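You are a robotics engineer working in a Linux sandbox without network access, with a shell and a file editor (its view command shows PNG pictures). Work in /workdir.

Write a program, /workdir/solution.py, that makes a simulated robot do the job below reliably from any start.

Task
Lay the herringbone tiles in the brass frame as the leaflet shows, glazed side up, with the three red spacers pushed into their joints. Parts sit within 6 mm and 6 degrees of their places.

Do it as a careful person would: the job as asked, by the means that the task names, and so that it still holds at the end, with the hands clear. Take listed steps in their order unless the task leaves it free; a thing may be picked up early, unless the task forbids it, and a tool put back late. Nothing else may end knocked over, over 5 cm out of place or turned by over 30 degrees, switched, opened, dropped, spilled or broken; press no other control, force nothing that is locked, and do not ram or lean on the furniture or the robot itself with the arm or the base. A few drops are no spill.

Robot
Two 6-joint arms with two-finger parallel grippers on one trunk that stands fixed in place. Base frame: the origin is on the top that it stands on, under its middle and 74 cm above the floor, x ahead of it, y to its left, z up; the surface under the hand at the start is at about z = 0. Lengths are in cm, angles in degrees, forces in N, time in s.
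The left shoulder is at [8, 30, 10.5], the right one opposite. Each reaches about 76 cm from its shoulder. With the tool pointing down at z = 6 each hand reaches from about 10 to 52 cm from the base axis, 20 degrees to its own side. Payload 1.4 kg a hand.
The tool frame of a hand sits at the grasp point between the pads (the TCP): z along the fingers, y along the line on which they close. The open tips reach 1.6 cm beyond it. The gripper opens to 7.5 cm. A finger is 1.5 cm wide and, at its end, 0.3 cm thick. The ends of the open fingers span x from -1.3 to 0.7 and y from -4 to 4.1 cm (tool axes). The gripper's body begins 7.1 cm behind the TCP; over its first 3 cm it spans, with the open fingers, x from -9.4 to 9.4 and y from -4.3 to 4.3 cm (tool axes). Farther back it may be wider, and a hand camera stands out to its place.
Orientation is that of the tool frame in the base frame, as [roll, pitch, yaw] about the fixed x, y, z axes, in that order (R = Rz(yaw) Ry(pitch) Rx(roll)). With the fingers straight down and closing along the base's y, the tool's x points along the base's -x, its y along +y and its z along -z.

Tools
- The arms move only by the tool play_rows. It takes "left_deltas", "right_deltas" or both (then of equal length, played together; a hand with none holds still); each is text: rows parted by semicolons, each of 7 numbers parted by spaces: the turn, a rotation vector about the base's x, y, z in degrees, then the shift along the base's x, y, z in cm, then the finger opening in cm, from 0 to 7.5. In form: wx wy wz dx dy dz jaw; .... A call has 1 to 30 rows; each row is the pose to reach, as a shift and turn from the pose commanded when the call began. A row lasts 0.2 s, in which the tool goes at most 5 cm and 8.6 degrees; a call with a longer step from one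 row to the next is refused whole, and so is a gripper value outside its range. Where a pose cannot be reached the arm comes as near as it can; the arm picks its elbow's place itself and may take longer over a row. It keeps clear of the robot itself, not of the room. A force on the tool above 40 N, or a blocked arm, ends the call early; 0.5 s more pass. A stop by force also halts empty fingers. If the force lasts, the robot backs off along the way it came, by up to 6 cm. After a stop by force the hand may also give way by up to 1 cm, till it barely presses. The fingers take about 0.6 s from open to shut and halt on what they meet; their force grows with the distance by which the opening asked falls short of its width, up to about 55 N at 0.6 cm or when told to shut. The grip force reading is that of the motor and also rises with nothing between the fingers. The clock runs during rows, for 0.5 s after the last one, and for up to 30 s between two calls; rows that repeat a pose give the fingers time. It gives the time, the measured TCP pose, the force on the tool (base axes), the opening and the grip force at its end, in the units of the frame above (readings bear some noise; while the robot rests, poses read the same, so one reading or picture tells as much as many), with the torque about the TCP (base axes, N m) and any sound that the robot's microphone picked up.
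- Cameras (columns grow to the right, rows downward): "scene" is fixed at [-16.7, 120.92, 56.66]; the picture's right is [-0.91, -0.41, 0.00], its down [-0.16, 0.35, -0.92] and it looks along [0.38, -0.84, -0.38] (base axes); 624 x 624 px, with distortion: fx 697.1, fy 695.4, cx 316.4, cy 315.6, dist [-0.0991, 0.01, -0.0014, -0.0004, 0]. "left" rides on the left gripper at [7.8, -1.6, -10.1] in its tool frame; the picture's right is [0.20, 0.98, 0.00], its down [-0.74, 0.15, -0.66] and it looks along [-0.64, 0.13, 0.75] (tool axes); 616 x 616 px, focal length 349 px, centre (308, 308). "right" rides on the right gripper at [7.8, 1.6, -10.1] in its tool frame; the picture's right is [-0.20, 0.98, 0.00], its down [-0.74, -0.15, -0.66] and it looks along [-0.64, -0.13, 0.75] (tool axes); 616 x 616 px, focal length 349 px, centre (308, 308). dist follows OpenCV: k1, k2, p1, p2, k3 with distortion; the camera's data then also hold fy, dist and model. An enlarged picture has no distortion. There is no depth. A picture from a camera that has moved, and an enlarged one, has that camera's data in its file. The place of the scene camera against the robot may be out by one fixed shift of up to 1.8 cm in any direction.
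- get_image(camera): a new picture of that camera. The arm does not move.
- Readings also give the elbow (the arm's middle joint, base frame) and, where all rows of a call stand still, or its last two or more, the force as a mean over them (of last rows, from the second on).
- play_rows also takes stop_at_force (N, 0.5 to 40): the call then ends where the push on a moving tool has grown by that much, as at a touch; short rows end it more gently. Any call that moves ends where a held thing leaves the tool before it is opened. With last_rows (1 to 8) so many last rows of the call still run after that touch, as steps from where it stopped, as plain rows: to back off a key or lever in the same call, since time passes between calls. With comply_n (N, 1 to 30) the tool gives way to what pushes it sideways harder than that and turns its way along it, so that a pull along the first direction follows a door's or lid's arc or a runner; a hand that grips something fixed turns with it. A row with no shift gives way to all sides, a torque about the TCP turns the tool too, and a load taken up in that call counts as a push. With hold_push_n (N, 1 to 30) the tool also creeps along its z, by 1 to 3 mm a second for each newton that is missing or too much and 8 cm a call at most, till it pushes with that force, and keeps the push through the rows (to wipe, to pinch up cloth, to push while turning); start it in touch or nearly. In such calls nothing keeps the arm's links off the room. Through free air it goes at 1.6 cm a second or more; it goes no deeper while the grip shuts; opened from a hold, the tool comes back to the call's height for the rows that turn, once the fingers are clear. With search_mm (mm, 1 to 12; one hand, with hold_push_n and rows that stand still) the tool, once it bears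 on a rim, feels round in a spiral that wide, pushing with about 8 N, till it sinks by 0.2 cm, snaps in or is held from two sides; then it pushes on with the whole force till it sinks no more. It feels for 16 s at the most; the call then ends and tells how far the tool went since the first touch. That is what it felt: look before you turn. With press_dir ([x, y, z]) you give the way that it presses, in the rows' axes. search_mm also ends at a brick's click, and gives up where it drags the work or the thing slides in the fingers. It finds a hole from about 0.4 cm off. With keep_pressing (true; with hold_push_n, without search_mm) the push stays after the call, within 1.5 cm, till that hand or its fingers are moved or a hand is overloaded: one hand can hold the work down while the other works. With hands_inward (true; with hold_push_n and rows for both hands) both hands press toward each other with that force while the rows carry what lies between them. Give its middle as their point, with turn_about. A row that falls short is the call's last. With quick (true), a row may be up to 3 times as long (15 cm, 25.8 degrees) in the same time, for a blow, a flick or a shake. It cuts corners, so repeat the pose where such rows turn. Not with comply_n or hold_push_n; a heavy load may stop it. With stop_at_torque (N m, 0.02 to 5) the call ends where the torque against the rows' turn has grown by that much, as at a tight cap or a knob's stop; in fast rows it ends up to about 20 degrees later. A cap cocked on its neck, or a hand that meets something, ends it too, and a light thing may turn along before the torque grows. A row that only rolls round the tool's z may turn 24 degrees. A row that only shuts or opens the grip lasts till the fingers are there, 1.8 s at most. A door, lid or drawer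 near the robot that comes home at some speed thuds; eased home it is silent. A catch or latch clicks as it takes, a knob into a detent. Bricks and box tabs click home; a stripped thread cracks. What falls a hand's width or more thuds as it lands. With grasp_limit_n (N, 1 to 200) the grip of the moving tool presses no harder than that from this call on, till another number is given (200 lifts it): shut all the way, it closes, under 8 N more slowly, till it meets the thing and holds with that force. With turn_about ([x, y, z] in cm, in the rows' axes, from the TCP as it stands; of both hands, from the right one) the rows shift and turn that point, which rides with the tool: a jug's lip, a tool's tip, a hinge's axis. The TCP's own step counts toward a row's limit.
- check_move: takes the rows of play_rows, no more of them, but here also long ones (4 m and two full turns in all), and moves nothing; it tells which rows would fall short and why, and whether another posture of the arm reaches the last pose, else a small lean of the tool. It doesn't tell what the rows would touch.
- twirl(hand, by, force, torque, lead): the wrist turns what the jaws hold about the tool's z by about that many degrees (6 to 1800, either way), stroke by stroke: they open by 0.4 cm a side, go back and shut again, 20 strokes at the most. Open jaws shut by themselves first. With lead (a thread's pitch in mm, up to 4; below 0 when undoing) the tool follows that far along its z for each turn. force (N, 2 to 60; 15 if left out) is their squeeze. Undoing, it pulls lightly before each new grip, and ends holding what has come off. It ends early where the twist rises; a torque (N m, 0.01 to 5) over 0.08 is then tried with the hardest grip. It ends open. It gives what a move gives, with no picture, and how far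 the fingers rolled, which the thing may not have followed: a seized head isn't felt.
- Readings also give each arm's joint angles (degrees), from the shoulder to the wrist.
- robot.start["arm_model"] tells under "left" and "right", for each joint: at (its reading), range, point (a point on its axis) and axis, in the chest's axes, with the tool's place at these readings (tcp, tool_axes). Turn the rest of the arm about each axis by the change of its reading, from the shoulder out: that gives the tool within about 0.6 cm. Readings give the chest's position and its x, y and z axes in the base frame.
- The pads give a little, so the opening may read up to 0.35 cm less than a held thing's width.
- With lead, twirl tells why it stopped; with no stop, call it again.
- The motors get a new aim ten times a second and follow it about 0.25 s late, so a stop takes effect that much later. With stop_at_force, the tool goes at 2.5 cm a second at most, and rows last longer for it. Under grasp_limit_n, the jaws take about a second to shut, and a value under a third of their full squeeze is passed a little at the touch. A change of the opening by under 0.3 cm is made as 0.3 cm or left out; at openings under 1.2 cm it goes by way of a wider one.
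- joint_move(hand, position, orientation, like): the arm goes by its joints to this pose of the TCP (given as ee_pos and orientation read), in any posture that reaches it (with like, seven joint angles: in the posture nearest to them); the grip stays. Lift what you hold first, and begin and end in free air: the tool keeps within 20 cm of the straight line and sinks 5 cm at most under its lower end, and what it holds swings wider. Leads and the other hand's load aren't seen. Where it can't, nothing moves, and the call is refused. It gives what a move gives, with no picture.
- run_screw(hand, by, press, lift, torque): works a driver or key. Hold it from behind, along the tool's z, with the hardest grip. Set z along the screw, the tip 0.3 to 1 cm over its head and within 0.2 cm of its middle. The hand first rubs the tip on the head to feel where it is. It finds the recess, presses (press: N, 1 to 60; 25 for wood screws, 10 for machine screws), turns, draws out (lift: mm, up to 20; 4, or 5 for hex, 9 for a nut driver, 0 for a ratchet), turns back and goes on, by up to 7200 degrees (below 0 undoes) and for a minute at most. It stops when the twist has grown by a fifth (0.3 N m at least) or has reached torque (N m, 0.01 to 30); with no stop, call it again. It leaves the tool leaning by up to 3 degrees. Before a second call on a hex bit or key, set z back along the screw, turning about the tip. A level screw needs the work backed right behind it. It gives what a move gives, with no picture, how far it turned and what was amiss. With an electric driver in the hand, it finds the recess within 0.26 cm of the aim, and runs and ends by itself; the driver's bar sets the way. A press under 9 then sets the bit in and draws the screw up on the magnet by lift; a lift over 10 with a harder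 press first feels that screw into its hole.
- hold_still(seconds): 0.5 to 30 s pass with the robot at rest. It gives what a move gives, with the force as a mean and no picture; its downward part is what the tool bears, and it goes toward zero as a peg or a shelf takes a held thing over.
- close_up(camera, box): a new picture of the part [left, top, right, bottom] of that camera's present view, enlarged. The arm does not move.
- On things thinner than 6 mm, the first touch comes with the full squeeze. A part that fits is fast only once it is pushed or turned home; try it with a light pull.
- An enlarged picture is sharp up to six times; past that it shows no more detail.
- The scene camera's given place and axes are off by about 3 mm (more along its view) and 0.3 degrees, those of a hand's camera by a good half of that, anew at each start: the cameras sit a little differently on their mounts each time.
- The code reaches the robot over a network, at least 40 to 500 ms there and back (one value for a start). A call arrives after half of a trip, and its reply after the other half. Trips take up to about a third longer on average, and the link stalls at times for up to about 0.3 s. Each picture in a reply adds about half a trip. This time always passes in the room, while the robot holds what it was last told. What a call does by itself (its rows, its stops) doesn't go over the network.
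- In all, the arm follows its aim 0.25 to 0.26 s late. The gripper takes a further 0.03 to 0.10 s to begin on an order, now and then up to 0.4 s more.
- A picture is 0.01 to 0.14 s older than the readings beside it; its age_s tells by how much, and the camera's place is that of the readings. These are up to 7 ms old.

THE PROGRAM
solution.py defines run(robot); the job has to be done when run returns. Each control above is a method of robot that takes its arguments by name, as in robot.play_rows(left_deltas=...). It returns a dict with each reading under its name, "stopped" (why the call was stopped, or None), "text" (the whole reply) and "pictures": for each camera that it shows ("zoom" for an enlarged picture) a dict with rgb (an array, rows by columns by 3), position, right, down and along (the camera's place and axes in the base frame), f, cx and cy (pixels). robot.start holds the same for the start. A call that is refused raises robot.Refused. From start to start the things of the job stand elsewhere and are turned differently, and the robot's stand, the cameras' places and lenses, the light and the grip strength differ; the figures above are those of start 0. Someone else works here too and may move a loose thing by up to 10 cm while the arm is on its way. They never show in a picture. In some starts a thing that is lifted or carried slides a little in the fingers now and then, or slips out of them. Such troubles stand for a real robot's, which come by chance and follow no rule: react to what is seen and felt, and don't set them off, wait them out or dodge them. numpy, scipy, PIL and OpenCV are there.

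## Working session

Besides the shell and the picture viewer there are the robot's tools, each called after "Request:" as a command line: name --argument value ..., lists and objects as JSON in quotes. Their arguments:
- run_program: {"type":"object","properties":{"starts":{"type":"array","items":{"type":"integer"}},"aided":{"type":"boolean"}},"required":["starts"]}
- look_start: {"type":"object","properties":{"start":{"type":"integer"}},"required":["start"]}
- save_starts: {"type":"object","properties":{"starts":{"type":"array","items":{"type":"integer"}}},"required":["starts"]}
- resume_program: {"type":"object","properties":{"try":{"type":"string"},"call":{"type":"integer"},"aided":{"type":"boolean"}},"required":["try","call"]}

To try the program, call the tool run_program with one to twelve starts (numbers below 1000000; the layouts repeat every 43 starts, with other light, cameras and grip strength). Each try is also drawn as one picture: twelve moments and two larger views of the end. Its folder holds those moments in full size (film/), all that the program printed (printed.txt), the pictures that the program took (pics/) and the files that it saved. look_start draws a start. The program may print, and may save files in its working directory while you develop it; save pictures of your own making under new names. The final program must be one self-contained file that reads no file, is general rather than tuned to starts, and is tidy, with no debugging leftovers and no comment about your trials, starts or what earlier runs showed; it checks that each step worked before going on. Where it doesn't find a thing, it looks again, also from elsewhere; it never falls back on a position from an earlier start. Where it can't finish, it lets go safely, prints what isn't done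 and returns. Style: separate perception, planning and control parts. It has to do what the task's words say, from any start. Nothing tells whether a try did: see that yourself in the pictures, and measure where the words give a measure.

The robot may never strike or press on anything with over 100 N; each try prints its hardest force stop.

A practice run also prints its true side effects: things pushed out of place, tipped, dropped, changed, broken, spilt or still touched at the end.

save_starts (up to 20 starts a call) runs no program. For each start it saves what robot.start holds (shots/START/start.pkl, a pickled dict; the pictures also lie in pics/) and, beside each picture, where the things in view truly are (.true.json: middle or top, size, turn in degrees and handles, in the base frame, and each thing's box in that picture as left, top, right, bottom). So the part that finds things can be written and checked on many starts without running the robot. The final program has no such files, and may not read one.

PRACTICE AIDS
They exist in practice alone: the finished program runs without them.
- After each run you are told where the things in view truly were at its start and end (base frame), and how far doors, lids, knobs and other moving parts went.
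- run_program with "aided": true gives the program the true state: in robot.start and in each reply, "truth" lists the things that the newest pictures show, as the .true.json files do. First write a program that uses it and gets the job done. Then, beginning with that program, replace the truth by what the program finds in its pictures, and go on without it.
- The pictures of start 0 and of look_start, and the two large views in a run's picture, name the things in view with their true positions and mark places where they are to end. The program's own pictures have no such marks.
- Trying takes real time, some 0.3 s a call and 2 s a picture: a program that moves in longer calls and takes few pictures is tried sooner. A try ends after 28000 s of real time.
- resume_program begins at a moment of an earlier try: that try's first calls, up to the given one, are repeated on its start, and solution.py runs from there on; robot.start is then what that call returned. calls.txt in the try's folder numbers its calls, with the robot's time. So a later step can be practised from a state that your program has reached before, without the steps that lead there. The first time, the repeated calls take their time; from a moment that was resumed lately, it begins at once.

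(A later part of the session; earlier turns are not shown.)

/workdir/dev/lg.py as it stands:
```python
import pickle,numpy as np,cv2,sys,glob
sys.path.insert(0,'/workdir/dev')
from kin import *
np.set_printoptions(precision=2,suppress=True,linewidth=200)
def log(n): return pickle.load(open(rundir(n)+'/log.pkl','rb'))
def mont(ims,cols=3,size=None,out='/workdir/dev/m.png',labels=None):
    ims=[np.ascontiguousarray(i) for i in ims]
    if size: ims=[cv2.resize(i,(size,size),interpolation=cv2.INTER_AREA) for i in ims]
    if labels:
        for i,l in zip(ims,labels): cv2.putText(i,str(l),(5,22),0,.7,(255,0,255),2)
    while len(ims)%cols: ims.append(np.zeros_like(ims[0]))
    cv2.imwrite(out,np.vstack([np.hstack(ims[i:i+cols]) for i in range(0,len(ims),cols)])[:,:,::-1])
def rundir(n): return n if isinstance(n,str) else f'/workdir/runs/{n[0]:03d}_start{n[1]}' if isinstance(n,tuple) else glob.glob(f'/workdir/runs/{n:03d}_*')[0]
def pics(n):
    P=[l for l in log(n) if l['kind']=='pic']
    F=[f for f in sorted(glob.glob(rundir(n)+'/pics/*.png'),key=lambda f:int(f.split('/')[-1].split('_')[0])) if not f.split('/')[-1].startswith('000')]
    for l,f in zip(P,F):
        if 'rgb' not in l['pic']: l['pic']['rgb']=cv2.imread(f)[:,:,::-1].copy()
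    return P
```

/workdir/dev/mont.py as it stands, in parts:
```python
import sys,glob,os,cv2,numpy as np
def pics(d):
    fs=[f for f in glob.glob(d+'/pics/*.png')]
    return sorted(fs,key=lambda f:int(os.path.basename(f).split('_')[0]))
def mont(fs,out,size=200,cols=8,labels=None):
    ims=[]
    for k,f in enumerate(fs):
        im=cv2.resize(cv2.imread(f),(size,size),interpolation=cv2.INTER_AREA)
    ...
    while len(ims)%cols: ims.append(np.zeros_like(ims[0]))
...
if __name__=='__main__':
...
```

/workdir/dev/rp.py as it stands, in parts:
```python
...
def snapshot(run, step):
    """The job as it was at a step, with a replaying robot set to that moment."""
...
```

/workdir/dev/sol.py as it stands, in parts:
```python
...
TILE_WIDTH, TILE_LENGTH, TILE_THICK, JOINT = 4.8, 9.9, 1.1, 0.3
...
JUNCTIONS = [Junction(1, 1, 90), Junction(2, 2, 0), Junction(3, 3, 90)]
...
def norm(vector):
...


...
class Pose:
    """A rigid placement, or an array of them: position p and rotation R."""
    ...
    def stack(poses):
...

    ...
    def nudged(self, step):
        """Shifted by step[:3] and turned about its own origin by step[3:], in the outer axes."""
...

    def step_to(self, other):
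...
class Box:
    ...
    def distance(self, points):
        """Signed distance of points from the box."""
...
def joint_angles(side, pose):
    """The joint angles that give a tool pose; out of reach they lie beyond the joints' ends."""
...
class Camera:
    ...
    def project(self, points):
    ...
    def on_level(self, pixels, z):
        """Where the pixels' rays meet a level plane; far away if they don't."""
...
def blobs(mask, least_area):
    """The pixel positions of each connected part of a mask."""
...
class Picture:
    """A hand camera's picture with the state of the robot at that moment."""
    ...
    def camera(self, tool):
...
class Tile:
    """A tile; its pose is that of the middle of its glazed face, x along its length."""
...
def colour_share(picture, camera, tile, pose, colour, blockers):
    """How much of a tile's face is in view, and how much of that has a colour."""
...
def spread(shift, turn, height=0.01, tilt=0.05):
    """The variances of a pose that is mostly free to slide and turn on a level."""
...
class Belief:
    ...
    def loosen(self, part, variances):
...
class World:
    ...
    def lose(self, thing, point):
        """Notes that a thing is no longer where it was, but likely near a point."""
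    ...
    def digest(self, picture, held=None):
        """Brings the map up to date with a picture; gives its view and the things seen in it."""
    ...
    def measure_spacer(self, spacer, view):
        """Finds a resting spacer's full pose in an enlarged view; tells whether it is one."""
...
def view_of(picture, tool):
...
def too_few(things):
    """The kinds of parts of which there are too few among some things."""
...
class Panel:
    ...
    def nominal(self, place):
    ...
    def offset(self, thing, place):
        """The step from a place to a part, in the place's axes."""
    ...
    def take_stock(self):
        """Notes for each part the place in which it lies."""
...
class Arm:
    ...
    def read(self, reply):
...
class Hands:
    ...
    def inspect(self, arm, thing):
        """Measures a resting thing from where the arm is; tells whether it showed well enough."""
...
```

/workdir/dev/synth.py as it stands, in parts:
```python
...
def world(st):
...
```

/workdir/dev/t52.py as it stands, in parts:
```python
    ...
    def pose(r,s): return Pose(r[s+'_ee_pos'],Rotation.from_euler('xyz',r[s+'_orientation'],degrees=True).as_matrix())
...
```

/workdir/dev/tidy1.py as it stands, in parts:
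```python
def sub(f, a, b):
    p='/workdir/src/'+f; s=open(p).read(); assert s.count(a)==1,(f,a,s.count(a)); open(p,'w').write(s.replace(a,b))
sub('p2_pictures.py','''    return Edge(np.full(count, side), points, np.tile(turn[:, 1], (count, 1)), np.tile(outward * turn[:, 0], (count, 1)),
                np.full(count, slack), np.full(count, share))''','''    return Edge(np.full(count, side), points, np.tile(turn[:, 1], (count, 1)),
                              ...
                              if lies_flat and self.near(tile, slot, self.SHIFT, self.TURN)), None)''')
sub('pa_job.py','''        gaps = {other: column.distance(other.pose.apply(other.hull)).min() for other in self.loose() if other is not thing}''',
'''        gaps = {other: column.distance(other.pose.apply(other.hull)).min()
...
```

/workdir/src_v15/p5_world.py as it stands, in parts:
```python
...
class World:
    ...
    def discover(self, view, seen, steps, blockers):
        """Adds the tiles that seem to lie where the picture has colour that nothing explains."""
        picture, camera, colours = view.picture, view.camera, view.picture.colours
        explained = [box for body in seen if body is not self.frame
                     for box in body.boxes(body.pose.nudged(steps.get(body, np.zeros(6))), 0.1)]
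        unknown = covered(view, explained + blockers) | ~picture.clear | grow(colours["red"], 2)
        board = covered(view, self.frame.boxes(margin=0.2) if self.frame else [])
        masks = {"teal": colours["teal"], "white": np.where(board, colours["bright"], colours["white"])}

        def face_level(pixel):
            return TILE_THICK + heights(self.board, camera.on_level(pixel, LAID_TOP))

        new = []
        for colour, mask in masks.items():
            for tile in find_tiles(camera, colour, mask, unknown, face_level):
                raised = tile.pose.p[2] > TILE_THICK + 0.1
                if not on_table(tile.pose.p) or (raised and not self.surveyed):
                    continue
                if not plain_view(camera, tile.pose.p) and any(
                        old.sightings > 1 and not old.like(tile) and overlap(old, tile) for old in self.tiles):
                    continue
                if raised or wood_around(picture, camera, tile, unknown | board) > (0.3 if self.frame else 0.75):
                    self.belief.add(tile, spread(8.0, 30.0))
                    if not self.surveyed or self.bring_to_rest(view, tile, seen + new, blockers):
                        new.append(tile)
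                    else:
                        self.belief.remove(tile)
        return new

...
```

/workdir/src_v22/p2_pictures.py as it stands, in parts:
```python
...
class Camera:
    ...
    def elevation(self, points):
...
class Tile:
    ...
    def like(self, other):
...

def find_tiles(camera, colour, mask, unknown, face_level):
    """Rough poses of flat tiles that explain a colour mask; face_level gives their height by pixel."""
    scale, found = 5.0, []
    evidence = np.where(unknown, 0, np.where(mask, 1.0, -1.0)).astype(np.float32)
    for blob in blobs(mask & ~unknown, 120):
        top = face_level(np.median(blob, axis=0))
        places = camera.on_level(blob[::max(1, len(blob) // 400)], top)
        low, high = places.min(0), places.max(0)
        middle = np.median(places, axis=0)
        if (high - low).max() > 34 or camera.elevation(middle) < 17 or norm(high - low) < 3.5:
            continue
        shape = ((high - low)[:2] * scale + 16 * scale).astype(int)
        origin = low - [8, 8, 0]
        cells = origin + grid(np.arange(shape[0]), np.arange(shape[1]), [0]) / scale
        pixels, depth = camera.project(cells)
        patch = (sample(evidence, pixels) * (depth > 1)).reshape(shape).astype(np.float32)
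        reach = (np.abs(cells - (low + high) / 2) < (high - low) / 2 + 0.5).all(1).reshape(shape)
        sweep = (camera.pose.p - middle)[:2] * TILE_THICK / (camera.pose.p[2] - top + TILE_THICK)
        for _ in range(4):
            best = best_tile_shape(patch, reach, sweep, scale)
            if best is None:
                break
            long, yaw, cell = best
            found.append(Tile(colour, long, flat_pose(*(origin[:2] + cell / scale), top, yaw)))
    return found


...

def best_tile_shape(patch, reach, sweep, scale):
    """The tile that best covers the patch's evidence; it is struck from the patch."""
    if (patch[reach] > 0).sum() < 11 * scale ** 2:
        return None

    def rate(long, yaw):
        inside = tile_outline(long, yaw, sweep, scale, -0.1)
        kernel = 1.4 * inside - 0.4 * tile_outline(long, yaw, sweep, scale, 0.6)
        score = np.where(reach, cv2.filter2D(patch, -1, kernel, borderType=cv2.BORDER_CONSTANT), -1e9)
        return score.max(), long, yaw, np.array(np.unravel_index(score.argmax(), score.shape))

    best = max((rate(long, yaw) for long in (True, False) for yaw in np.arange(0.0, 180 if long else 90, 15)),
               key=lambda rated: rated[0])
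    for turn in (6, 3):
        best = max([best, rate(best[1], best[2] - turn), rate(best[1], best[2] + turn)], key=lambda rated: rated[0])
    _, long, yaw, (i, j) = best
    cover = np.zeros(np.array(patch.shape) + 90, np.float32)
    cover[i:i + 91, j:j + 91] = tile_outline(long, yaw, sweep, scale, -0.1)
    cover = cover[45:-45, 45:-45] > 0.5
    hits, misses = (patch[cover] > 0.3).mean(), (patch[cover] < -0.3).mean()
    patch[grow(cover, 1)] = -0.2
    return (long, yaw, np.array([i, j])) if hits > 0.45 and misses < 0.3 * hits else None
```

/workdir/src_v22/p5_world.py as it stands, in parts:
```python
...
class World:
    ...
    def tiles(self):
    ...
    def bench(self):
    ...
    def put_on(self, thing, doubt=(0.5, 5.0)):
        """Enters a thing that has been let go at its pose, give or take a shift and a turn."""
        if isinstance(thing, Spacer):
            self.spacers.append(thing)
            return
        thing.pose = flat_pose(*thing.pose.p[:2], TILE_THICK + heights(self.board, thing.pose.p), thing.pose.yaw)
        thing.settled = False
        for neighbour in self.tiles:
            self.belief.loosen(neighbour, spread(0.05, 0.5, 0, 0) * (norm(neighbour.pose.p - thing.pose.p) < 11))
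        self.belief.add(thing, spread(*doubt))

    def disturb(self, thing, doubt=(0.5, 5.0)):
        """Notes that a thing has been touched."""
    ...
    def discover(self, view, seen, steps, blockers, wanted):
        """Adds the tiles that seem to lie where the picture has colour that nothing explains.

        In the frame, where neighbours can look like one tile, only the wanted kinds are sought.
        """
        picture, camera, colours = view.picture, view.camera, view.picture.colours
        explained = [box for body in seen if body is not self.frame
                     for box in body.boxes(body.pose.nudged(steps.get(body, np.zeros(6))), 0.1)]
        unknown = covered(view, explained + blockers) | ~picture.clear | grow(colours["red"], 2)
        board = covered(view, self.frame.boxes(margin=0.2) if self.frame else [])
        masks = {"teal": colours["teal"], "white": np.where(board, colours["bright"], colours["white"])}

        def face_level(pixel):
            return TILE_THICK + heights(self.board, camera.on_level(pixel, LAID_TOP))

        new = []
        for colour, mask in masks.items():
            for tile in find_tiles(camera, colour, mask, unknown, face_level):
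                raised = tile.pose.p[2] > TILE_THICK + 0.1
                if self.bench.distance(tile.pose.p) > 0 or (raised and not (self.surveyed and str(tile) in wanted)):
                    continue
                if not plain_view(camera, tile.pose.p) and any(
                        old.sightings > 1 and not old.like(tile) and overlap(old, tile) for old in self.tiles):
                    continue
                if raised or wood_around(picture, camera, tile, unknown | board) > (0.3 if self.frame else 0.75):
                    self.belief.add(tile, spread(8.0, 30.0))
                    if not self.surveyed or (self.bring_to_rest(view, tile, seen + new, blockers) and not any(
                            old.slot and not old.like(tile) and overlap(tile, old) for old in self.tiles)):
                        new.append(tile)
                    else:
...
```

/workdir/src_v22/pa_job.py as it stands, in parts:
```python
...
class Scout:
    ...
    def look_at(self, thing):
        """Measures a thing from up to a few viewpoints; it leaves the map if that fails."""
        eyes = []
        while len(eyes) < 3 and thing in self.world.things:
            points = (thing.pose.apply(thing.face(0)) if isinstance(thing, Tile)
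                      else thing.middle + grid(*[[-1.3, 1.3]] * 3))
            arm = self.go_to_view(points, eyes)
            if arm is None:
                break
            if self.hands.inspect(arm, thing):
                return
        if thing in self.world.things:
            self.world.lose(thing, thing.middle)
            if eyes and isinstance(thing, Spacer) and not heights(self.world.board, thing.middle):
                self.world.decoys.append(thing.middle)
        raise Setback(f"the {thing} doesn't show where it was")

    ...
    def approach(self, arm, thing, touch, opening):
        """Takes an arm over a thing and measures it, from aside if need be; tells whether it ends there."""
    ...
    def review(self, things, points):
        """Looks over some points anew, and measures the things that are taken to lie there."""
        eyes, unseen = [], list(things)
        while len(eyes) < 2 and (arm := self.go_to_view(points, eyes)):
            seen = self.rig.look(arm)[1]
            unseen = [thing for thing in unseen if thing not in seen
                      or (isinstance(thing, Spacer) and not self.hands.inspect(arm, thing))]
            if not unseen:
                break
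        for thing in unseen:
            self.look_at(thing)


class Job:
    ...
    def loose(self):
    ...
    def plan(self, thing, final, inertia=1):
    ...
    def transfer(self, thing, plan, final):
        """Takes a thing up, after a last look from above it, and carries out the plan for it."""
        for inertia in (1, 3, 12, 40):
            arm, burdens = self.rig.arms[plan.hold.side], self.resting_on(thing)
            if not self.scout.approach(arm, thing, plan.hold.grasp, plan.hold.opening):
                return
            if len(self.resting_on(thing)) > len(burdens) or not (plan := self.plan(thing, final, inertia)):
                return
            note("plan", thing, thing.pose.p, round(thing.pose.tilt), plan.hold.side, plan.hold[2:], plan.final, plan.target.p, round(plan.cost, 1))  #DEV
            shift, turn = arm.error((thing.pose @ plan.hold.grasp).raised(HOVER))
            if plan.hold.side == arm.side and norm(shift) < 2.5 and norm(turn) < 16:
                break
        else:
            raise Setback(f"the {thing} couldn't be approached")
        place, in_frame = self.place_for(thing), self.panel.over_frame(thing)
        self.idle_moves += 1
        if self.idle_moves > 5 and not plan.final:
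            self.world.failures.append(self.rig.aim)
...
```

```bash
cd /workdir/dev && cat rp.py | head -60; cat ../runs/031_start8008/pics/951_left.json | head -c 700; echo; cat ../runs/031_start8008/pics/943_zoom.json | head -c 600; echo; cat ../runs/032_start8008/pics/$(ls ../runs/032_start8008/pics | grep left.json | tail -1) | head -c 500; sed -n 345,395p ../src/p5_world.py
```

```text
"""Offline replay of a logged run: the program gets the logged replies in order."""
import pickle, glob, cv2, sys
import sol
from sol import *
from lg import rundir, mont
class End(BaseException): pass
class Replay:
    class Refused(Exception): pass
    def __init__(self, run, stop=None):
        self.dir = d = rundir(run); self.start, self.log = pickle.load(open(d + '/log.pkl', 'rb'))
        self.files = [f for f in sorted(glob.glob(d + '/pics/*.png'), key=lambda f: int(f.split('/')[-1].split('_')[0])) if not f.split('/')[-1].startswith('000')]
        self.k, self.n, self.stop = 0, 0, stop
        self.index = {}; n = 0
        for k, l in enumerate(self.log):
            for cam in l[2].get('pictures', {}) if l[0] in ('get_image', 'close_up') else []:
                self.index[k] = n; n += 1
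    def rgb(self, k):
        return cv2.imread(self.files[self.index[k]])[:, :, ::-1].copy()
    def __getattr__(self, name):
        def call(**kw):
            if self.k >= len(self.log) or self.k == self.stop: raise End('end')
            n, okw, r = self.log[self.k]
            if n != name: raise End('mismatch at %d: %s vs %s' % (self.k, n, name))
            r = dict(r)
            if self.k in self.index:
                r['pictures'] = {c: dict(p, rgb=self.rgb(self.k)) for c, p in r['pictures'].items()}
            self.k += 1; sol._LOG.append((n, okw, None))
            if 'refused' in r: raise Replay.Refused(r['refused'])
            return r
        return call
def replay(run, stop=None, verbose=False):
    sol._LOG.clear(); sol._NOTES.clear(); sol.VERBOSE = verbose
    r = Replay(run, stop); job = Job(r)
    try: job.run()
    except End as e: print('replay:', e, 'at call', r.k)
    except Setback as e: print('setback', e, 'at call', r.k)
    return job, r
def picture_at(job, r, k):
    """The picture of logged call k with the readings before it."""
    side = r.log[k][1]['camera']; data = dict(next(iter(r.log[k][2]['pictures'].values())), rgb=r.rgb(k))
    last = next(l[2] for l in r.log[k::-1] if 'left_ee_pos' in l[2])
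    ang = {s: joint_angles(s, Pose(last[s + '_ee_pos'], Rotation.from_euler('xyz', last[s + '_orientation'], degrees=True).as_matrix())) for s in SIGN}
    return Picture(data, job.rig.arms[side].optics, ang, last[side + '_finger_gap'])

import io, zlib
def snapshot(run, step):
    """The job as it was at a step, with a replaying robot set to that moment."""
    r = Replay(run); k, blob = pickle.load(open(r.dir + '/snaps.pkl', 'rb'))[step]
    class U(pickle.Unpickler):
        def persistent_load(self, name): return r if name == 'robot' else getattr(sol, name)
    job = U(io.BytesIO(zlib.decompress(blob))).load(); r.k = k
    sol._LOG[:] = r.log[:k]; sol._NOTES.clear()
    return job, r
def resume(run, step, stop=None, verbose=True):
    job, r = snapshot(run, step); r.stop = stop; sol.VERBOSE = verbose
    try: job.step()
    except End as e: print('replay:', e, 'at call', r.k)
    except Setback as e: print('setback', e, 'at call', r.k)
    return job, r
{"position": [41.79, 22.88, 19.14], "right": [0.8366, -0.5464, 0.041], "down": [-0.4359, -0.6185, 0.6538], "along": [-0.3318, -0.5648, -0.7556], "f": 348.6, "cx": 308.0, "cy": 308.0, "age_s": 0.052}
{"position": [25.13, 18.3, 21.87], "right": [0.3097, 0.9509, -0.0002], "down": [0.6875, -0.2238, 0.6908], "along": [0.6568, -0.214, -0.723], "f": 2084.9, "cx": -191.4, "cy": 514.3, "age_s": 0.023}
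{"position": [25.15, 18.11, 22.07], "right": [0.3141, 0.9494, 0.0037], "down": [0.6881, -0.2303, 0.6881], "along": [0.6542, -0.2136, -0.7256], "f": 348.6, "cx": 308.0, "cy": 308.0, "age_s": 0.041}    return mask > 0


def red_at(view, point):
    pixels, depth = view.camera.project(point + grid([-0.6, 0, 0.6], [-0.6, 0, 0.6], [0]))
    return (sample(view.picture.colours["red"].astype(np.uint8), pixels, 0) * (depth > 2)).mean()


def towards_arrow(views, pose):
    """The one of the square frame's four turns whose x axis runs to its red arrow.

    A spacer can look like the arrow, so it takes a bare far side and a clear case to choose another.
    """
    turns = sorted((pose @ Pose(R=about_z(yaw)) for yaw in (0.0, 90.0, -90.0, 180.0)), key=lambda turn: -turn.R[0, 0])
    reds = [sum(red_at(view, turn.apply(ARROW)) for view in views) for turn in turns]
    return turns[np.argmax(reds) if reds[0] < 0.1 and max(reds) > 3 else 0]


def plain_view(camera, point):
    """Whether a place is seen near and steeply enough that glare doesn't change its colour."""
    return (camera.elevation(point) > 27) & (norm(point - camera.pose.p) < 50)


def stays(view, tile, blockers):
    """Whether a tile whose edges don't show may be taken to lie where it lay."""
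    shown, share = colour_share(view.picture, view.camera, tile, tile.pose, tile.colour, blockers)
    return tile.settled and (shown < 0.3 or (bool(tile.slot) and share > 0.85))


def too_few(things):
    """The kinds of parts of which there are too few among some things."""
    parts = [str(Tile(slot.colour, slot.long, None)) for slot in SLOTS] + ["spacer"] * len(JUNCTIONS)
    return sorted(Counter(parts) - Counter(map(str, things)))


def overlap(tile, other):
    return (other.boxes()[0].distance(tile.pose.apply(tile.face() - UP * TILE_THICK / 2)) < -0.3).any()


def in_sight(view, body):
    pixels, depth = view.camera.project(body.pose.apply(body.edges().points[::4]))
    inside = (depth > 2) & (pixels > 0).all(1) & (pixels < len(view.picture.raw)).all(1)
    return inside.sum() > 3 and view.camera.elevation(body.pose.p) > 14 and norm(body.pose.p - view.camera.pose.p) < 75


def wood_around(picture, camera, tile, unknown):
    """The share of bare table among what shows around a tile."""
    border = tile.edges()
    pixels = camera.project(tile.pose.apply(border.points + 1.6 * border.outward - UP * TILE_THICK))[0]
    shown = sample((~unknown).astype(np.uint8), pixels, 0) > 0
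    return sample(picture.colours["wood"].astype(np.uint8), pixels[shown], 0).mean() if shown.any() else 0.0
```

```bash
cd /workdir/dev && cat > t70.py <<'EOF'
import json, sys
from rp import *
job, r = snapshot(('032', 8008), int(sys.argv[1]) if len(sys.argv)>1 else 33)
W = job.world; arm = job.rig.arms['left']
# reading pose -> given camera pose, from the logged run
k = max(k for k,l in enumerate(r.log) if l[0]=='get_image' and l[1]['camera']=='left')
d = r.log[k][2]['pictures']['left']; last = next(l[2] for l in r.log[k::-1] if 'left_ee_pos' in l[2])
cam = lambda d: Pose(d['position'], Rotation.from_matrix(np.stack([d['right'], d['down'], d['along']], 1)).as_matrix())
M = Pose(last['left_ee_pos'], Rotation.from_euler('xyz', last['left_orientation'], degrees=True).as_matrix()).inverse @ cam(d)
def pic(name, gap=7.5):
    f = '/workdir/runs/031_start8008/pics/' + name
    d = json.load(open(f + '.json')); d['rgb'] = cv2.imread(f + '.png')[:, :, ::-1].copy()
    return Picture(d, arm.optics, dict(job.rig.angles, left=joint_angles('left', cam(d) @ M.inverse)), gap)
for t in W.tiles: W.belief.loosen(t, spread(0.15, 1.5, 0, 0))
def state():
    job.panel.take_stock()
    print('   tiles', len(W.tiles), 'slots', sum(bool(t.slot) for t in W.tiles), 'spacers', [(np.round(job.panel.offset(s, min(JUNCTIONS, key=lambda j: norm(job.panel.nominal(j).p - s.middle))), 1).tolist(), s.measured) for s in W.spacers])
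if __name__ == '__main__':
    state()
    for n in ['941_left', '942_left', '943_zoom', '944_left', '945_zoom', '946_left', '947_zoom', '951_left', '955_left', '959_left', '964_left']:
        p = pic(n)
        if 'zoom' in n:
            v = view_of(p, view.tool)
            s = min(W.spacers, key=lambda s: norm(v.camera.project(s.middle)[0] - 308))
            print(n, W.measure_spacer(s, v)); state()
        else:
            view, seen = W.digest(p)
            print(n, 'unseen', [(str(t), np.round(t.pose.p[:2], 1).tolist(), t.misses) for t in W.things if t not in seen], too_few(W.things))
EOF
OMP_NUM_THREADS=1 python t70.py 2>&1 | cut -c1-260
```

```text
Traceback (most recent call last):
  File "/workdir/dev/t70.py", line 3, in <module>
    job, r = snapshot(('032', 8008), int(sys.argv[1]) if len(sys.argv)>1 else 33)
             ~~~~~~~~^^^^^^^^^^^^^^^^^^^^^^^^^^^^^^^^^^^^^^^^^^^^^^^^^^^^^^^^^^^^
  File "/workdir/dev/rp.py", line 48, in snapshot
    r = Replay(run); k, blob = pickle.load(open(r.dir + '/snaps.pkl', 'rb'))[step]
  File "/workdir/dev/rp.py", line 10, in __init__
    self.dir = d = rundir(run); self.start, self.log = pickle.load(open(d + '/log.pkl', 'rb'))
                   ~~~~~~^^^^^
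  File "/workdir/dev/lg.py", line 13, in rundir
    def rundir(n): return n if isinstance(n,str) else f'/workdir/runs/{n[0]:03d}_start{n[1]}' if isinstance(n,tuple) else glob.glob(f'/workdir/runs/{n:03d}_*')[0]
                                                                      ^^^^^^^^^^
ValueError: Unknown format code 'd' for object of type 'str'
```

```bash
cd /workdir/dev && sed -i "s/('032', 8008)/(32, 8008)/" t70.py && OMP_NUM_THREADS=1 python t70.py 2>&1 | cut -c1-260
```

```text
   tiles 10 slots 10 spacers [([0.1, -0.1, -0.1, -0.0, -0.9, -2.1], True), ([-0.1, 0.0, 0.0, -0.1, -0.7, 1.7], True), ([-0.0, 0.0, -0.0, 0.0, -0.7, 1.8], True)]
941_left unseen [] []
942_left unseen [] []
943_zoom True
   tiles 10 slots 10 spacers [([0.1, -0.2, -0.1, -0.0, 0.2, -0.9], True), ([-0.1, 0.0, 0.0, -0.1, -0.7, 1.7], True), ([-0.0, 0.0, -0.0, 0.0, -0.7, 1.8], True)]
944_left unseen [] []
945_zoom True
   tiles 10 slots 10 spacers [([0.1, -0.2, -0.1, -0.0, 0.2, -0.9], True), ([-0.0, 0.0, -0.0, -0.3, -0.5, -1.1], True), ([-0.0, 0.0, -0.0, 0.0, -0.7, 1.8], True)]
946_left unseen [] []
947_zoom True
   tiles 10 slots 10 spacers [([0.1, -0.2, -0.1, -0.0, 0.2, -0.9], True), ([-0.0, 0.0, -0.0, -0.3, -0.5, -1.1], True), ([-0.1, 0.1, -0.0, 0.1, -0.5, 1.4], True)]
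951_left unseen [('square teal tile', [41.7, 23.2], 0)] []
Traceback (most recent call last):
  File "/workdir/dev/t70.py", line 28, in <module>
    print(n, 'unseen', [(str(t), np.round(t.pose.p[:2], 1).tolist(), t.misses) for t in W.things if t not in seen], too_few(W.things))
                                                                     ^^^^^^^^
AttributeError: 'Spacer' object has no attribute 'misses'
```

```bash
cd /workdir/dev && sed -i "s/t.misses)/getattr(t,'misses',0))/" t70.py && cat >> t70.py <<'EOF'
    print('--- with the square teal tile taken off the map')
    t = min(W.tiles, key=lambda t: norm(t.pose.p[:2] - [41.7, 23.2])); W.lose(t, t.pose.p)
    for n in ['955_left', '959_left', '964_left', '977_left', '1179_left', '1444_left']:
        view, seen = W.digest(pic(n))
        print(n, too_few(W.things), [(str(t), np.round(t.pose.p, 1).tolist(), round(t.pose.tilt,1)) for t in W.tiles if not t.slot])
        job.panel.take_stock()
        t = min(W.tiles, key=lambda t: norm(t.pose.p[:2] - [41.7, 23.2]))
        if not too_few(W.things): W.lose(t, t.pose.p)
EOF
OMP_NUM_THREADS=1 python t70.py 2>&1 | cut -c1-260 | tail -12; cd ..; python dev/mont.py runs/031_start8008 256:296:1
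```

```text
   tiles 10 slots 10 spacers [([0.1, -0.2, -0.1, -0.0, 0.2, -0.9], True), ([-0.0, 0.0, -0.0, -0.3, -0.5, -1.1], True), ([-0.1, 0.1, -0.0, 0.1, -0.5, 1.4], True)]
951_left unseen [('square teal tile', [41.7, 23.2], 0)] []
955_left unseen [('long teal tile', [31.5, 15.3], 0), ('long white tile', [29.1, 7.5], 0), ('long teal tile', [26.4, 20.2], 0), ('square white tile', [26.3, 12.5], 0), ('long white tile', [33.8, 23.1], 0), ('long teal tile', [36.6, 10.2], 0), ('spacer', [34.0,
959_left unseen [('square white tile', [26.3, 12.6], 0)] []
964_left unseen [('square white tile', [41.8, 12.9], 0), ('square teal tile', [41.7, 7.8], 0), ('long white tile', [29.1, 7.5], 0), ('square white tile', [26.3, 12.6], 0), ('long teal tile', [36.7, 10.3], 0), ('spacer', [29.0, 10.1], 0)] []
--- with the square teal tile taken off the map
955_left ['square teal tile'] []
959_left ['square teal tile'] []
964_left ['square teal tile'] []
977_left ['square teal tile'] []
1179_left ['square teal tile'] []
1444_left ['square teal tile'] []
390 ['1525_left.png', '1526_zoom.png', '1530_left.png']
```

View /workdir/dev/m.png

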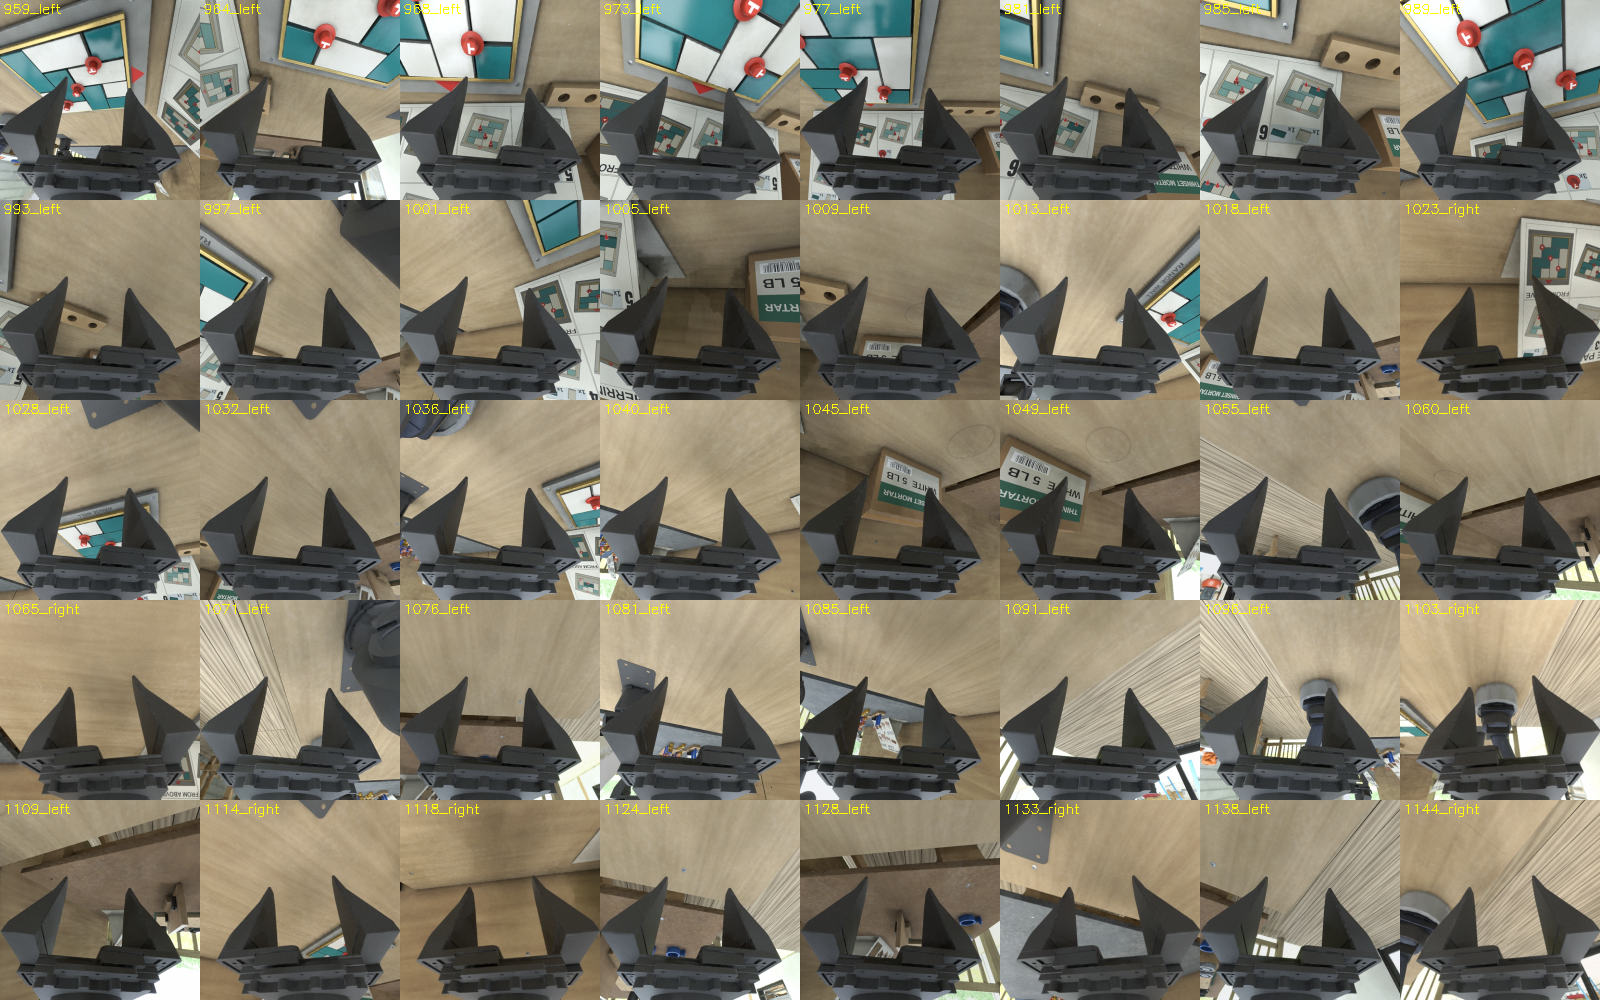

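```bash
cd /workdir/dev && cat > t71.py <<'EOF'
from t70 import *
for n in ['941_left','951_left']: W.digest(pic(n))
t = min(W.tiles, key=lambda t: norm(t.pose.p[:2] - [41.7, 23.2])); print('was', t.pose.p, t.pose.yaw, job.panel.offset(t, t.slot)); W.lose(t, t.pose.p)
oft, ofr, oj, ofit = sol.find_tiles, sol.find_rest, Tile.judge, sol.fit_resting
def ft(*a):
    r = oft(*a); print('  find', a[1], [(str(t), np.round(t.pose.p,1).tolist(), round(t.pose.yaw)) for t in r]); return r
def fr(*a):
    r = ofr(*a); print('  rest', str(a[1]), r and (np.round(r.p,2), round(r.yaw,1), round(r.tilt,1))); return r
def j(self, support, picture, camera, pose, blockers):
    v = oj(self, support, picture, camera, pose, blockers)
    if not self.sightings: print('     judge', np.round(pose.p,2), round(pose.yaw,1), round(pose.tilt), support.visible, round(support.share,2), support.sides, np.round(colour_share(picture, camera, self, pose, self.colour, blockers),2), v)
    return v
sol.find_tiles, sol.find_rest, Tile.judge = ft, fr, j
for n in sys.argv[2:]:
    print(n); W.digest(pic(n)); print(too_few(W.things))
EOF
OMP_NUM_THREADS=1 python t71.py 33 955_left 964_left 973_left 2>&1 | cut -c1-170 | awk '/judge/{c++; if(c>3) next} !/judge/{c=0} {print}'
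```

```text
was [41.71 23.26  2.31] 1.864772921488406 [ 0.13  0.11  0.02 -0.06 -0.24  0.73]
955_left
  find teal []
  find white []
['square teal tile']
964_left
  find teal []
  find white [('long white tile', [53.6, 27.1, 1.1], 93), ('long white tile', [53.3, 32.1, 1.1], 87), ('long white tile', [53.5, 32.7, 1.1], 87), ('long white tile', [61.
     judge [53.27 27.08  1.1 ] 93.5 0 43 0.47 [ 0 20  0  0] [0.2 1. ] Verdict(agrees=np.False_, pinned=np.False_)
     judge [52.78 26.75  2.12] 93.2 9 52 0.79 [ 0 40  1  0] [0.4 1. ] Verdict(agrees=0, pinned=np.False_)
     judge [52.78 27.19  2.05] 91.9 10 56 0.77 [ 1 40  2  0] [0.4 1. ] Verdict(agrees=0, pinned=np.False_)
  rest long white tile None
     judge [53.12 32.49  1.1 ] 90.5 0 44 0.57 [ 0 24  1  0] [0.2 1. ] Verdict(agrees=np.False_, pinned=np.False_)
     judge [52.54 31.57  2.27] 89.2 8 54 0.56 [ 0 27  3  0] [0.44 1.  ] Verdict(agrees=np.False_, pinned=np.False_)
     judge [52.52 31.21  2.07] 92.6 11 51 0.71 [ 1 32  3  0] [0.4 1. ] Verdict(agrees=0, pinned=np.False_)
  rest long white tile None
['square teal tile']
973_left
  find teal []
  find white []
['square teal tile']
```

```bash
cd /workdir/dev && cat > t72.py <<'EOF'
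from t70 import *
for n in ['941_left','951_left']: W.digest(pic(n))
t = min(W.tiles, key=lambda t: norm(t.pose.p[:2] - [41.7, 23.2])); W.lose(t, t.pose.p)
oft, ob = sol.find_tiles, sol.best_tile_shape
out=[]
def ft(camera, colour, mask, unknown, fl):
    if colour=='teal':
        im=P.raw.copy(); im[unknown]=im[unknown]*0.4+np.array([0,0,120]); im[mask&~unknown]=(0,255,0); out.append(im[:,:,::-1])
        for blob in blobs(mask & ~unknown, 120):
            c=np.median(blob,axis=0); pl=camera.on_level(blob, fl(c)); print('  blob',len(blob),c,fl(c),np.round(np.ptp(pl,axis=0),1))
    global C; C=colour
    return oft(camera, colour, mask, unknown, fl)
def b(patch, reach, sweep, scale):
    n=(patch[reach] > 0).sum()/scale**2; r=ob(patch, reach, sweep, scale)
    if C=='teal': print('   shape area',n,r)
    return r
sol.find_tiles, sol.best_tile_shape = ft, b
for n in sys.argv[2:]:
    print(n); P=pic(n); W.digest(P)
cv2.imwrite('m.png',cv2.resize(np.hstack(out),None,fx=.7,fy=.7))
EOF
OMP_NUM_THREADS=1 python t72.py 33 955_left 964_left 973_left 2>&1 | cut -c1-170
```

```text
955_left
  blob 6589 [59.5 28.5] 2.294098126133645 [1.7 4.9 0. ]
  blob 12401 [329.5 128.5] 2.2890757371441 [4.9 5.  0. ]
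   shape area 7.08 None
   shape area 22.28 None
964_left
  blob 9854 [305.5 138.5] 2.285827149565592 [5.  5.1 0. ]
  blob 2187 [ 24.5 108.5] 1.1 [2.  4.2 0. ]
  blob 1999 [ 58.5 256.5] 1.1 [5.5 8.9 0. ]
  blob 321 [ 41.5 303.5] 1.1 [2.5 4.3 0. ]
   shape area 23.28 None
   shape area 5.6 None
   shape area 18.2 None
   shape area 5.04 None
973_left
  blob 6054 [480.5 264.5] 2.2877670330367312 [4.9 5.  0. ]
   shape area 21.0 None
```

View /workdir/dev/m.png

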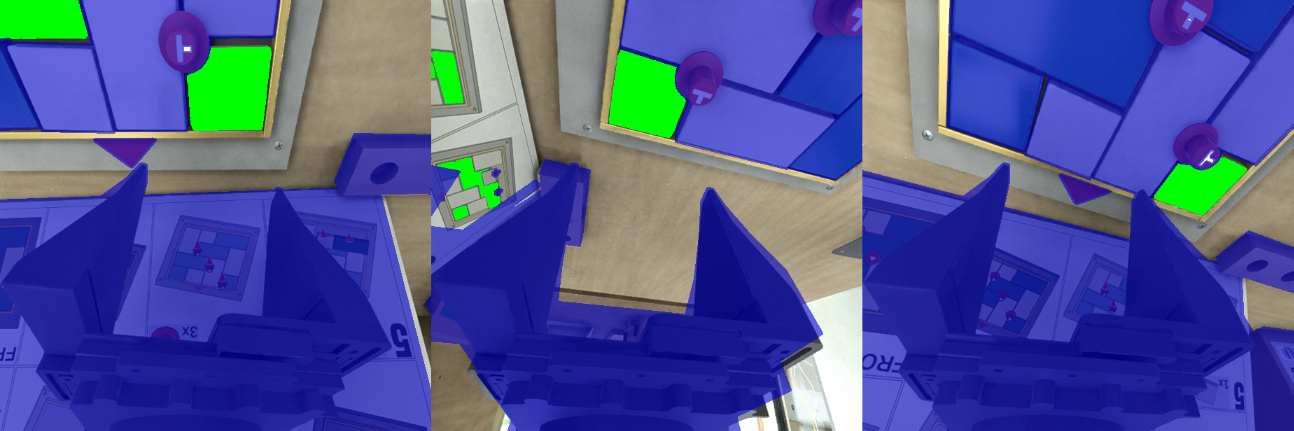

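```bash
cd /workdir/dev && cat > fix2.py <<'EOF'
def sub(f, a, b):
    p='/workdir/src/'+f; s=open(p).read(); assert s.count(a)==1,(f,a,s.count(a)); open(p,'w').write(s.replace(a,b))
sub('p2_pictures.py','''def find_tiles(camera, colour, mask, unknown, face_level):
    """Rough poses of flat tiles that explain a colour mask; face_level gives their height by pixel."""
''','''def find_tiles(camera, colour, mask, unknown, face_level, wanted):
    """Rough poses of flat tiles that explain a colour mask; face_level gives their height by pixel.

    In the frame, where neighbours can look like one tile, only the wanted kinds are sought.
    """
''')
sub('p2_pictures.py','''        if (high - low).max() > 34 or camera.elevation(middle) < 17 or norm(high - low) < 3.5:
            continue
''','''        shapes = [long for long in (True, False) if top < TILE_THICK + 0.1 or str(Tile(colour, long, None)) in wanted]
        if not shapes or (high - low).max() > 34 or camera.elevation(middle) < 17 or norm(high - low) < 3.5:
            continue
''')
sub('p2_pictures.py','best = best_tile_shape(patch, reach, sweep, scale)','best = best_tile_shape(patch, reach, sweep, scale, shapes)')
sub('p2_pictures.py','def best_tile_shape(patch, reach, sweep, scale):','def best_tile_shape(patch, reach, sweep, scale, shapes):')
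sub('p2_pictures.py','for long in (True, False) for yaw in np.arange(0.0, 180 if long else 90, 15)),','for long in shapes for yaw in np.arange(0.0, 180 if long else 90, 15)),')
sub('p5_world.py','''        """Adds the tiles that seem to lie where the picture has colour that nothing explains.

        In the frame, where neighbours can look like one tile, only the wanted kinds are sought.
        """
''','''        """Adds the tiles that seem to lie where the picture has colour that nothing explains."""
''')
sub('p5_world.py','''            for tile in find_tiles(camera, colour, mask, unknown, face_level):
                raised = tile.pose.p[2] > TILE_THICK + 0.1
                if self.bench.distance(tile.pose.p) > 0 or (raised and not (self.surveyed and str(tile) in wanted)):
                    continue
''','''            for tile in find_tiles(camera, colour, mask, unknown, face_level, wanted if self.surveyed else []):
                raised = tile.pose.p[2] > TILE_THICK + 0.1
                if self.bench.distance(tile.pose.p) > 0:
                    continue
''')
sub('pa_job.py','''            if self.hands.inspect(arm, thing):
                return
        if thing in self.world.things:
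''','''            if self.hands.inspect(arm, thing):
                return
            if isinstance(thing, Tile):
                self.world.disturb(thing)
        if thing in self.world.things:
''')
sub('pa_job.py','''                      or (isinstance(thing, Spacer) and not self.hands.inspect(arm, thing))]''',
'''                      or (isinstance(thing, Spacer) and not (self.hands.inspect(arm, thing) and thing.turn_known))]''')
sub('pa_job.py','''            if not self.scout.approach(arm, thing, plan.hold.grasp, plan.hold.opening):
                return
''','''            if not self.scout.approach(arm, thing, plan.hold.grasp, plan.hold.opening):
                return
            self.panel.take_stock()
            if thing not in self.loose():
                return
''')
EOF
python fix2.py && ./build.sh && cat > t73.py <<'EOF'
from t70 import *
import copy as cp, pickle
for n in ['941_left','951_left']: W.digest(pic(n))
names=['941_left','951_left','955_left','959_left','964_left','973_left','977_left','989_left','1444_left']
P={n:pic(n) for n in names}
job.panel.take_stock()
base=cp.deepcopy(W)
print('found again after a loss (. = out of view or not found)')
for k,t0 in enumerate(base.tiles):
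    row=''
    for n in names:
        w=cp.deepcopy(base); t=w.tiles[k]; w.lose(t,t.pose.p); w.digest(P[n])
        new=[x for x in w.tiles if not x.slot]
        row+=' .' if not new else ' Y' if len(new)==1 and new[0].like(t0) and norm(new[0].pose.p-t0.pose.p)<0.25 and new[0].flat else ' X'
    print('%-18s'%t0,np.round(t0.pose.p[:2]),row)
print('map pose off, with a tight belief: seen in 955 / after disturb in 959')
k=int(np.argmin([norm(t.pose.p[:2]-[41.7,23.2]) for t in base.tiles]))
for step in ([.15,0,0],[.3,0,0],[-.3,0,0],[0,.3,0],[-.25,-.25,0],[0,0,5]):
    w=cp.deepcopy(base)
    for _ in range(3):
        for n in ('959_left','964_left'): w.digest(P[n])
    t=w.tiles[k]; true=t.pose; t.pose=t.pose.nudged(np.r_[step[:2],0,0,0,step[2]])
    a=[t in w.digest(P[n])[1] for n in ('955_left','959_left','964_left')]; w.disturb(t); b=t in w.digest(P['959_left'])[1]
    print(step,a,b,np.round(true.step_to(t.pose),2))
EOF
OMP_NUM_THREADS=1 python t73.py 2>&1 | cut -c1-170
```

```text
found again after a loss (. = out of view or not found)
square white tile  [42. 13.]  Y Y Y X . Y . . Y
square teal tile   [42.  8.]  Y . . . . Y . Y Y
long teal tile     [31. 15.]  Y Y . . . . Y Y .
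long white tile    [29.  8.]  Y Y . . . . . Y .
long teal tile     [26. 20.]  Y . . Y . . . . .
square white tile  [26. 13.]  Y . . . . . . . .
long white tile    [34. 23.]  Y . . Y Y . Y . .
square teal tile   [42. 23.]  . . Y Y Y Y X Y Y
long teal tile     [37. 10.]  . Y . Y . . Y Y .
long white tile    [39. 18.]  Y . . Y . Y . . Y
map pose off, with a tight belief: seen in 955 / after disturb in 959
[0.15, 0, 0] [False, True, False] True [ 0.01 -0.01 -0.02  0.    0.   -0.07]
[0.3, 0, 0] [False, False, False] True [ 0.01 -0.01 -0.02  0.    0.   -0.07]
[-0.3, 0, 0] [False, False, False] True [ 0.01 -0.   -0.02  0.    0.   -0.07]
[0, 0.3, 0] [False, False, False] True [ 0.01 -0.01 -0.02  0.    0.   -0.07]
[-0.25, -0.25, 0] [False, False, False] True [ 0.01 -0.01 -0.02  0.    0.   -0.07]
[0, 0, 5] [False, False, False] True [ 0.01 -0.01 -0.02  0.    0.   -0.06]
```

```bash
cd /workdir/dev && cat > fix3.py <<'EOF'
def sub(f, a, b):
    p='/workdir/src/'+f; s=open(p).read(); assert s.count(a)==1,(f,a,s.count(a)); open(p,'w').write(s.replace(a,b))
sub('p5_world.py','''        """Enters a thing that has been let go at its pose, give or take a shift and a turn."""
        if isinstance(thing, Spacer):
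''','''        """Enters a thing that has been let go at its pose, give or take a shift and a turn.

        It may have pushed its neighbours a little.
        """
        for neighbour in self.tiles:
            self.belief.loosen(neighbour, spread(0.05, 0.5, 0, 0) * (norm(neighbour.pose.p - thing.pose.p) < 11))
        if isinstance(thing, Spacer):
''')
sub('p5_world.py','''        thing.settled = False
        for neighbour in self.tiles:
            self.belief.loosen(neighbour, spread(0.05, 0.5, 0, 0) * (norm(neighbour.pose.p - thing.pose.p) < 11))
''','''        thing.settled = False
''')
EOF
python fix3.py && ./build.sh dev && awk 'length>120 && !/#DEV$/ {print FILENAME":"FNR}' ../src/p*.py
```

```text
(no output)
```

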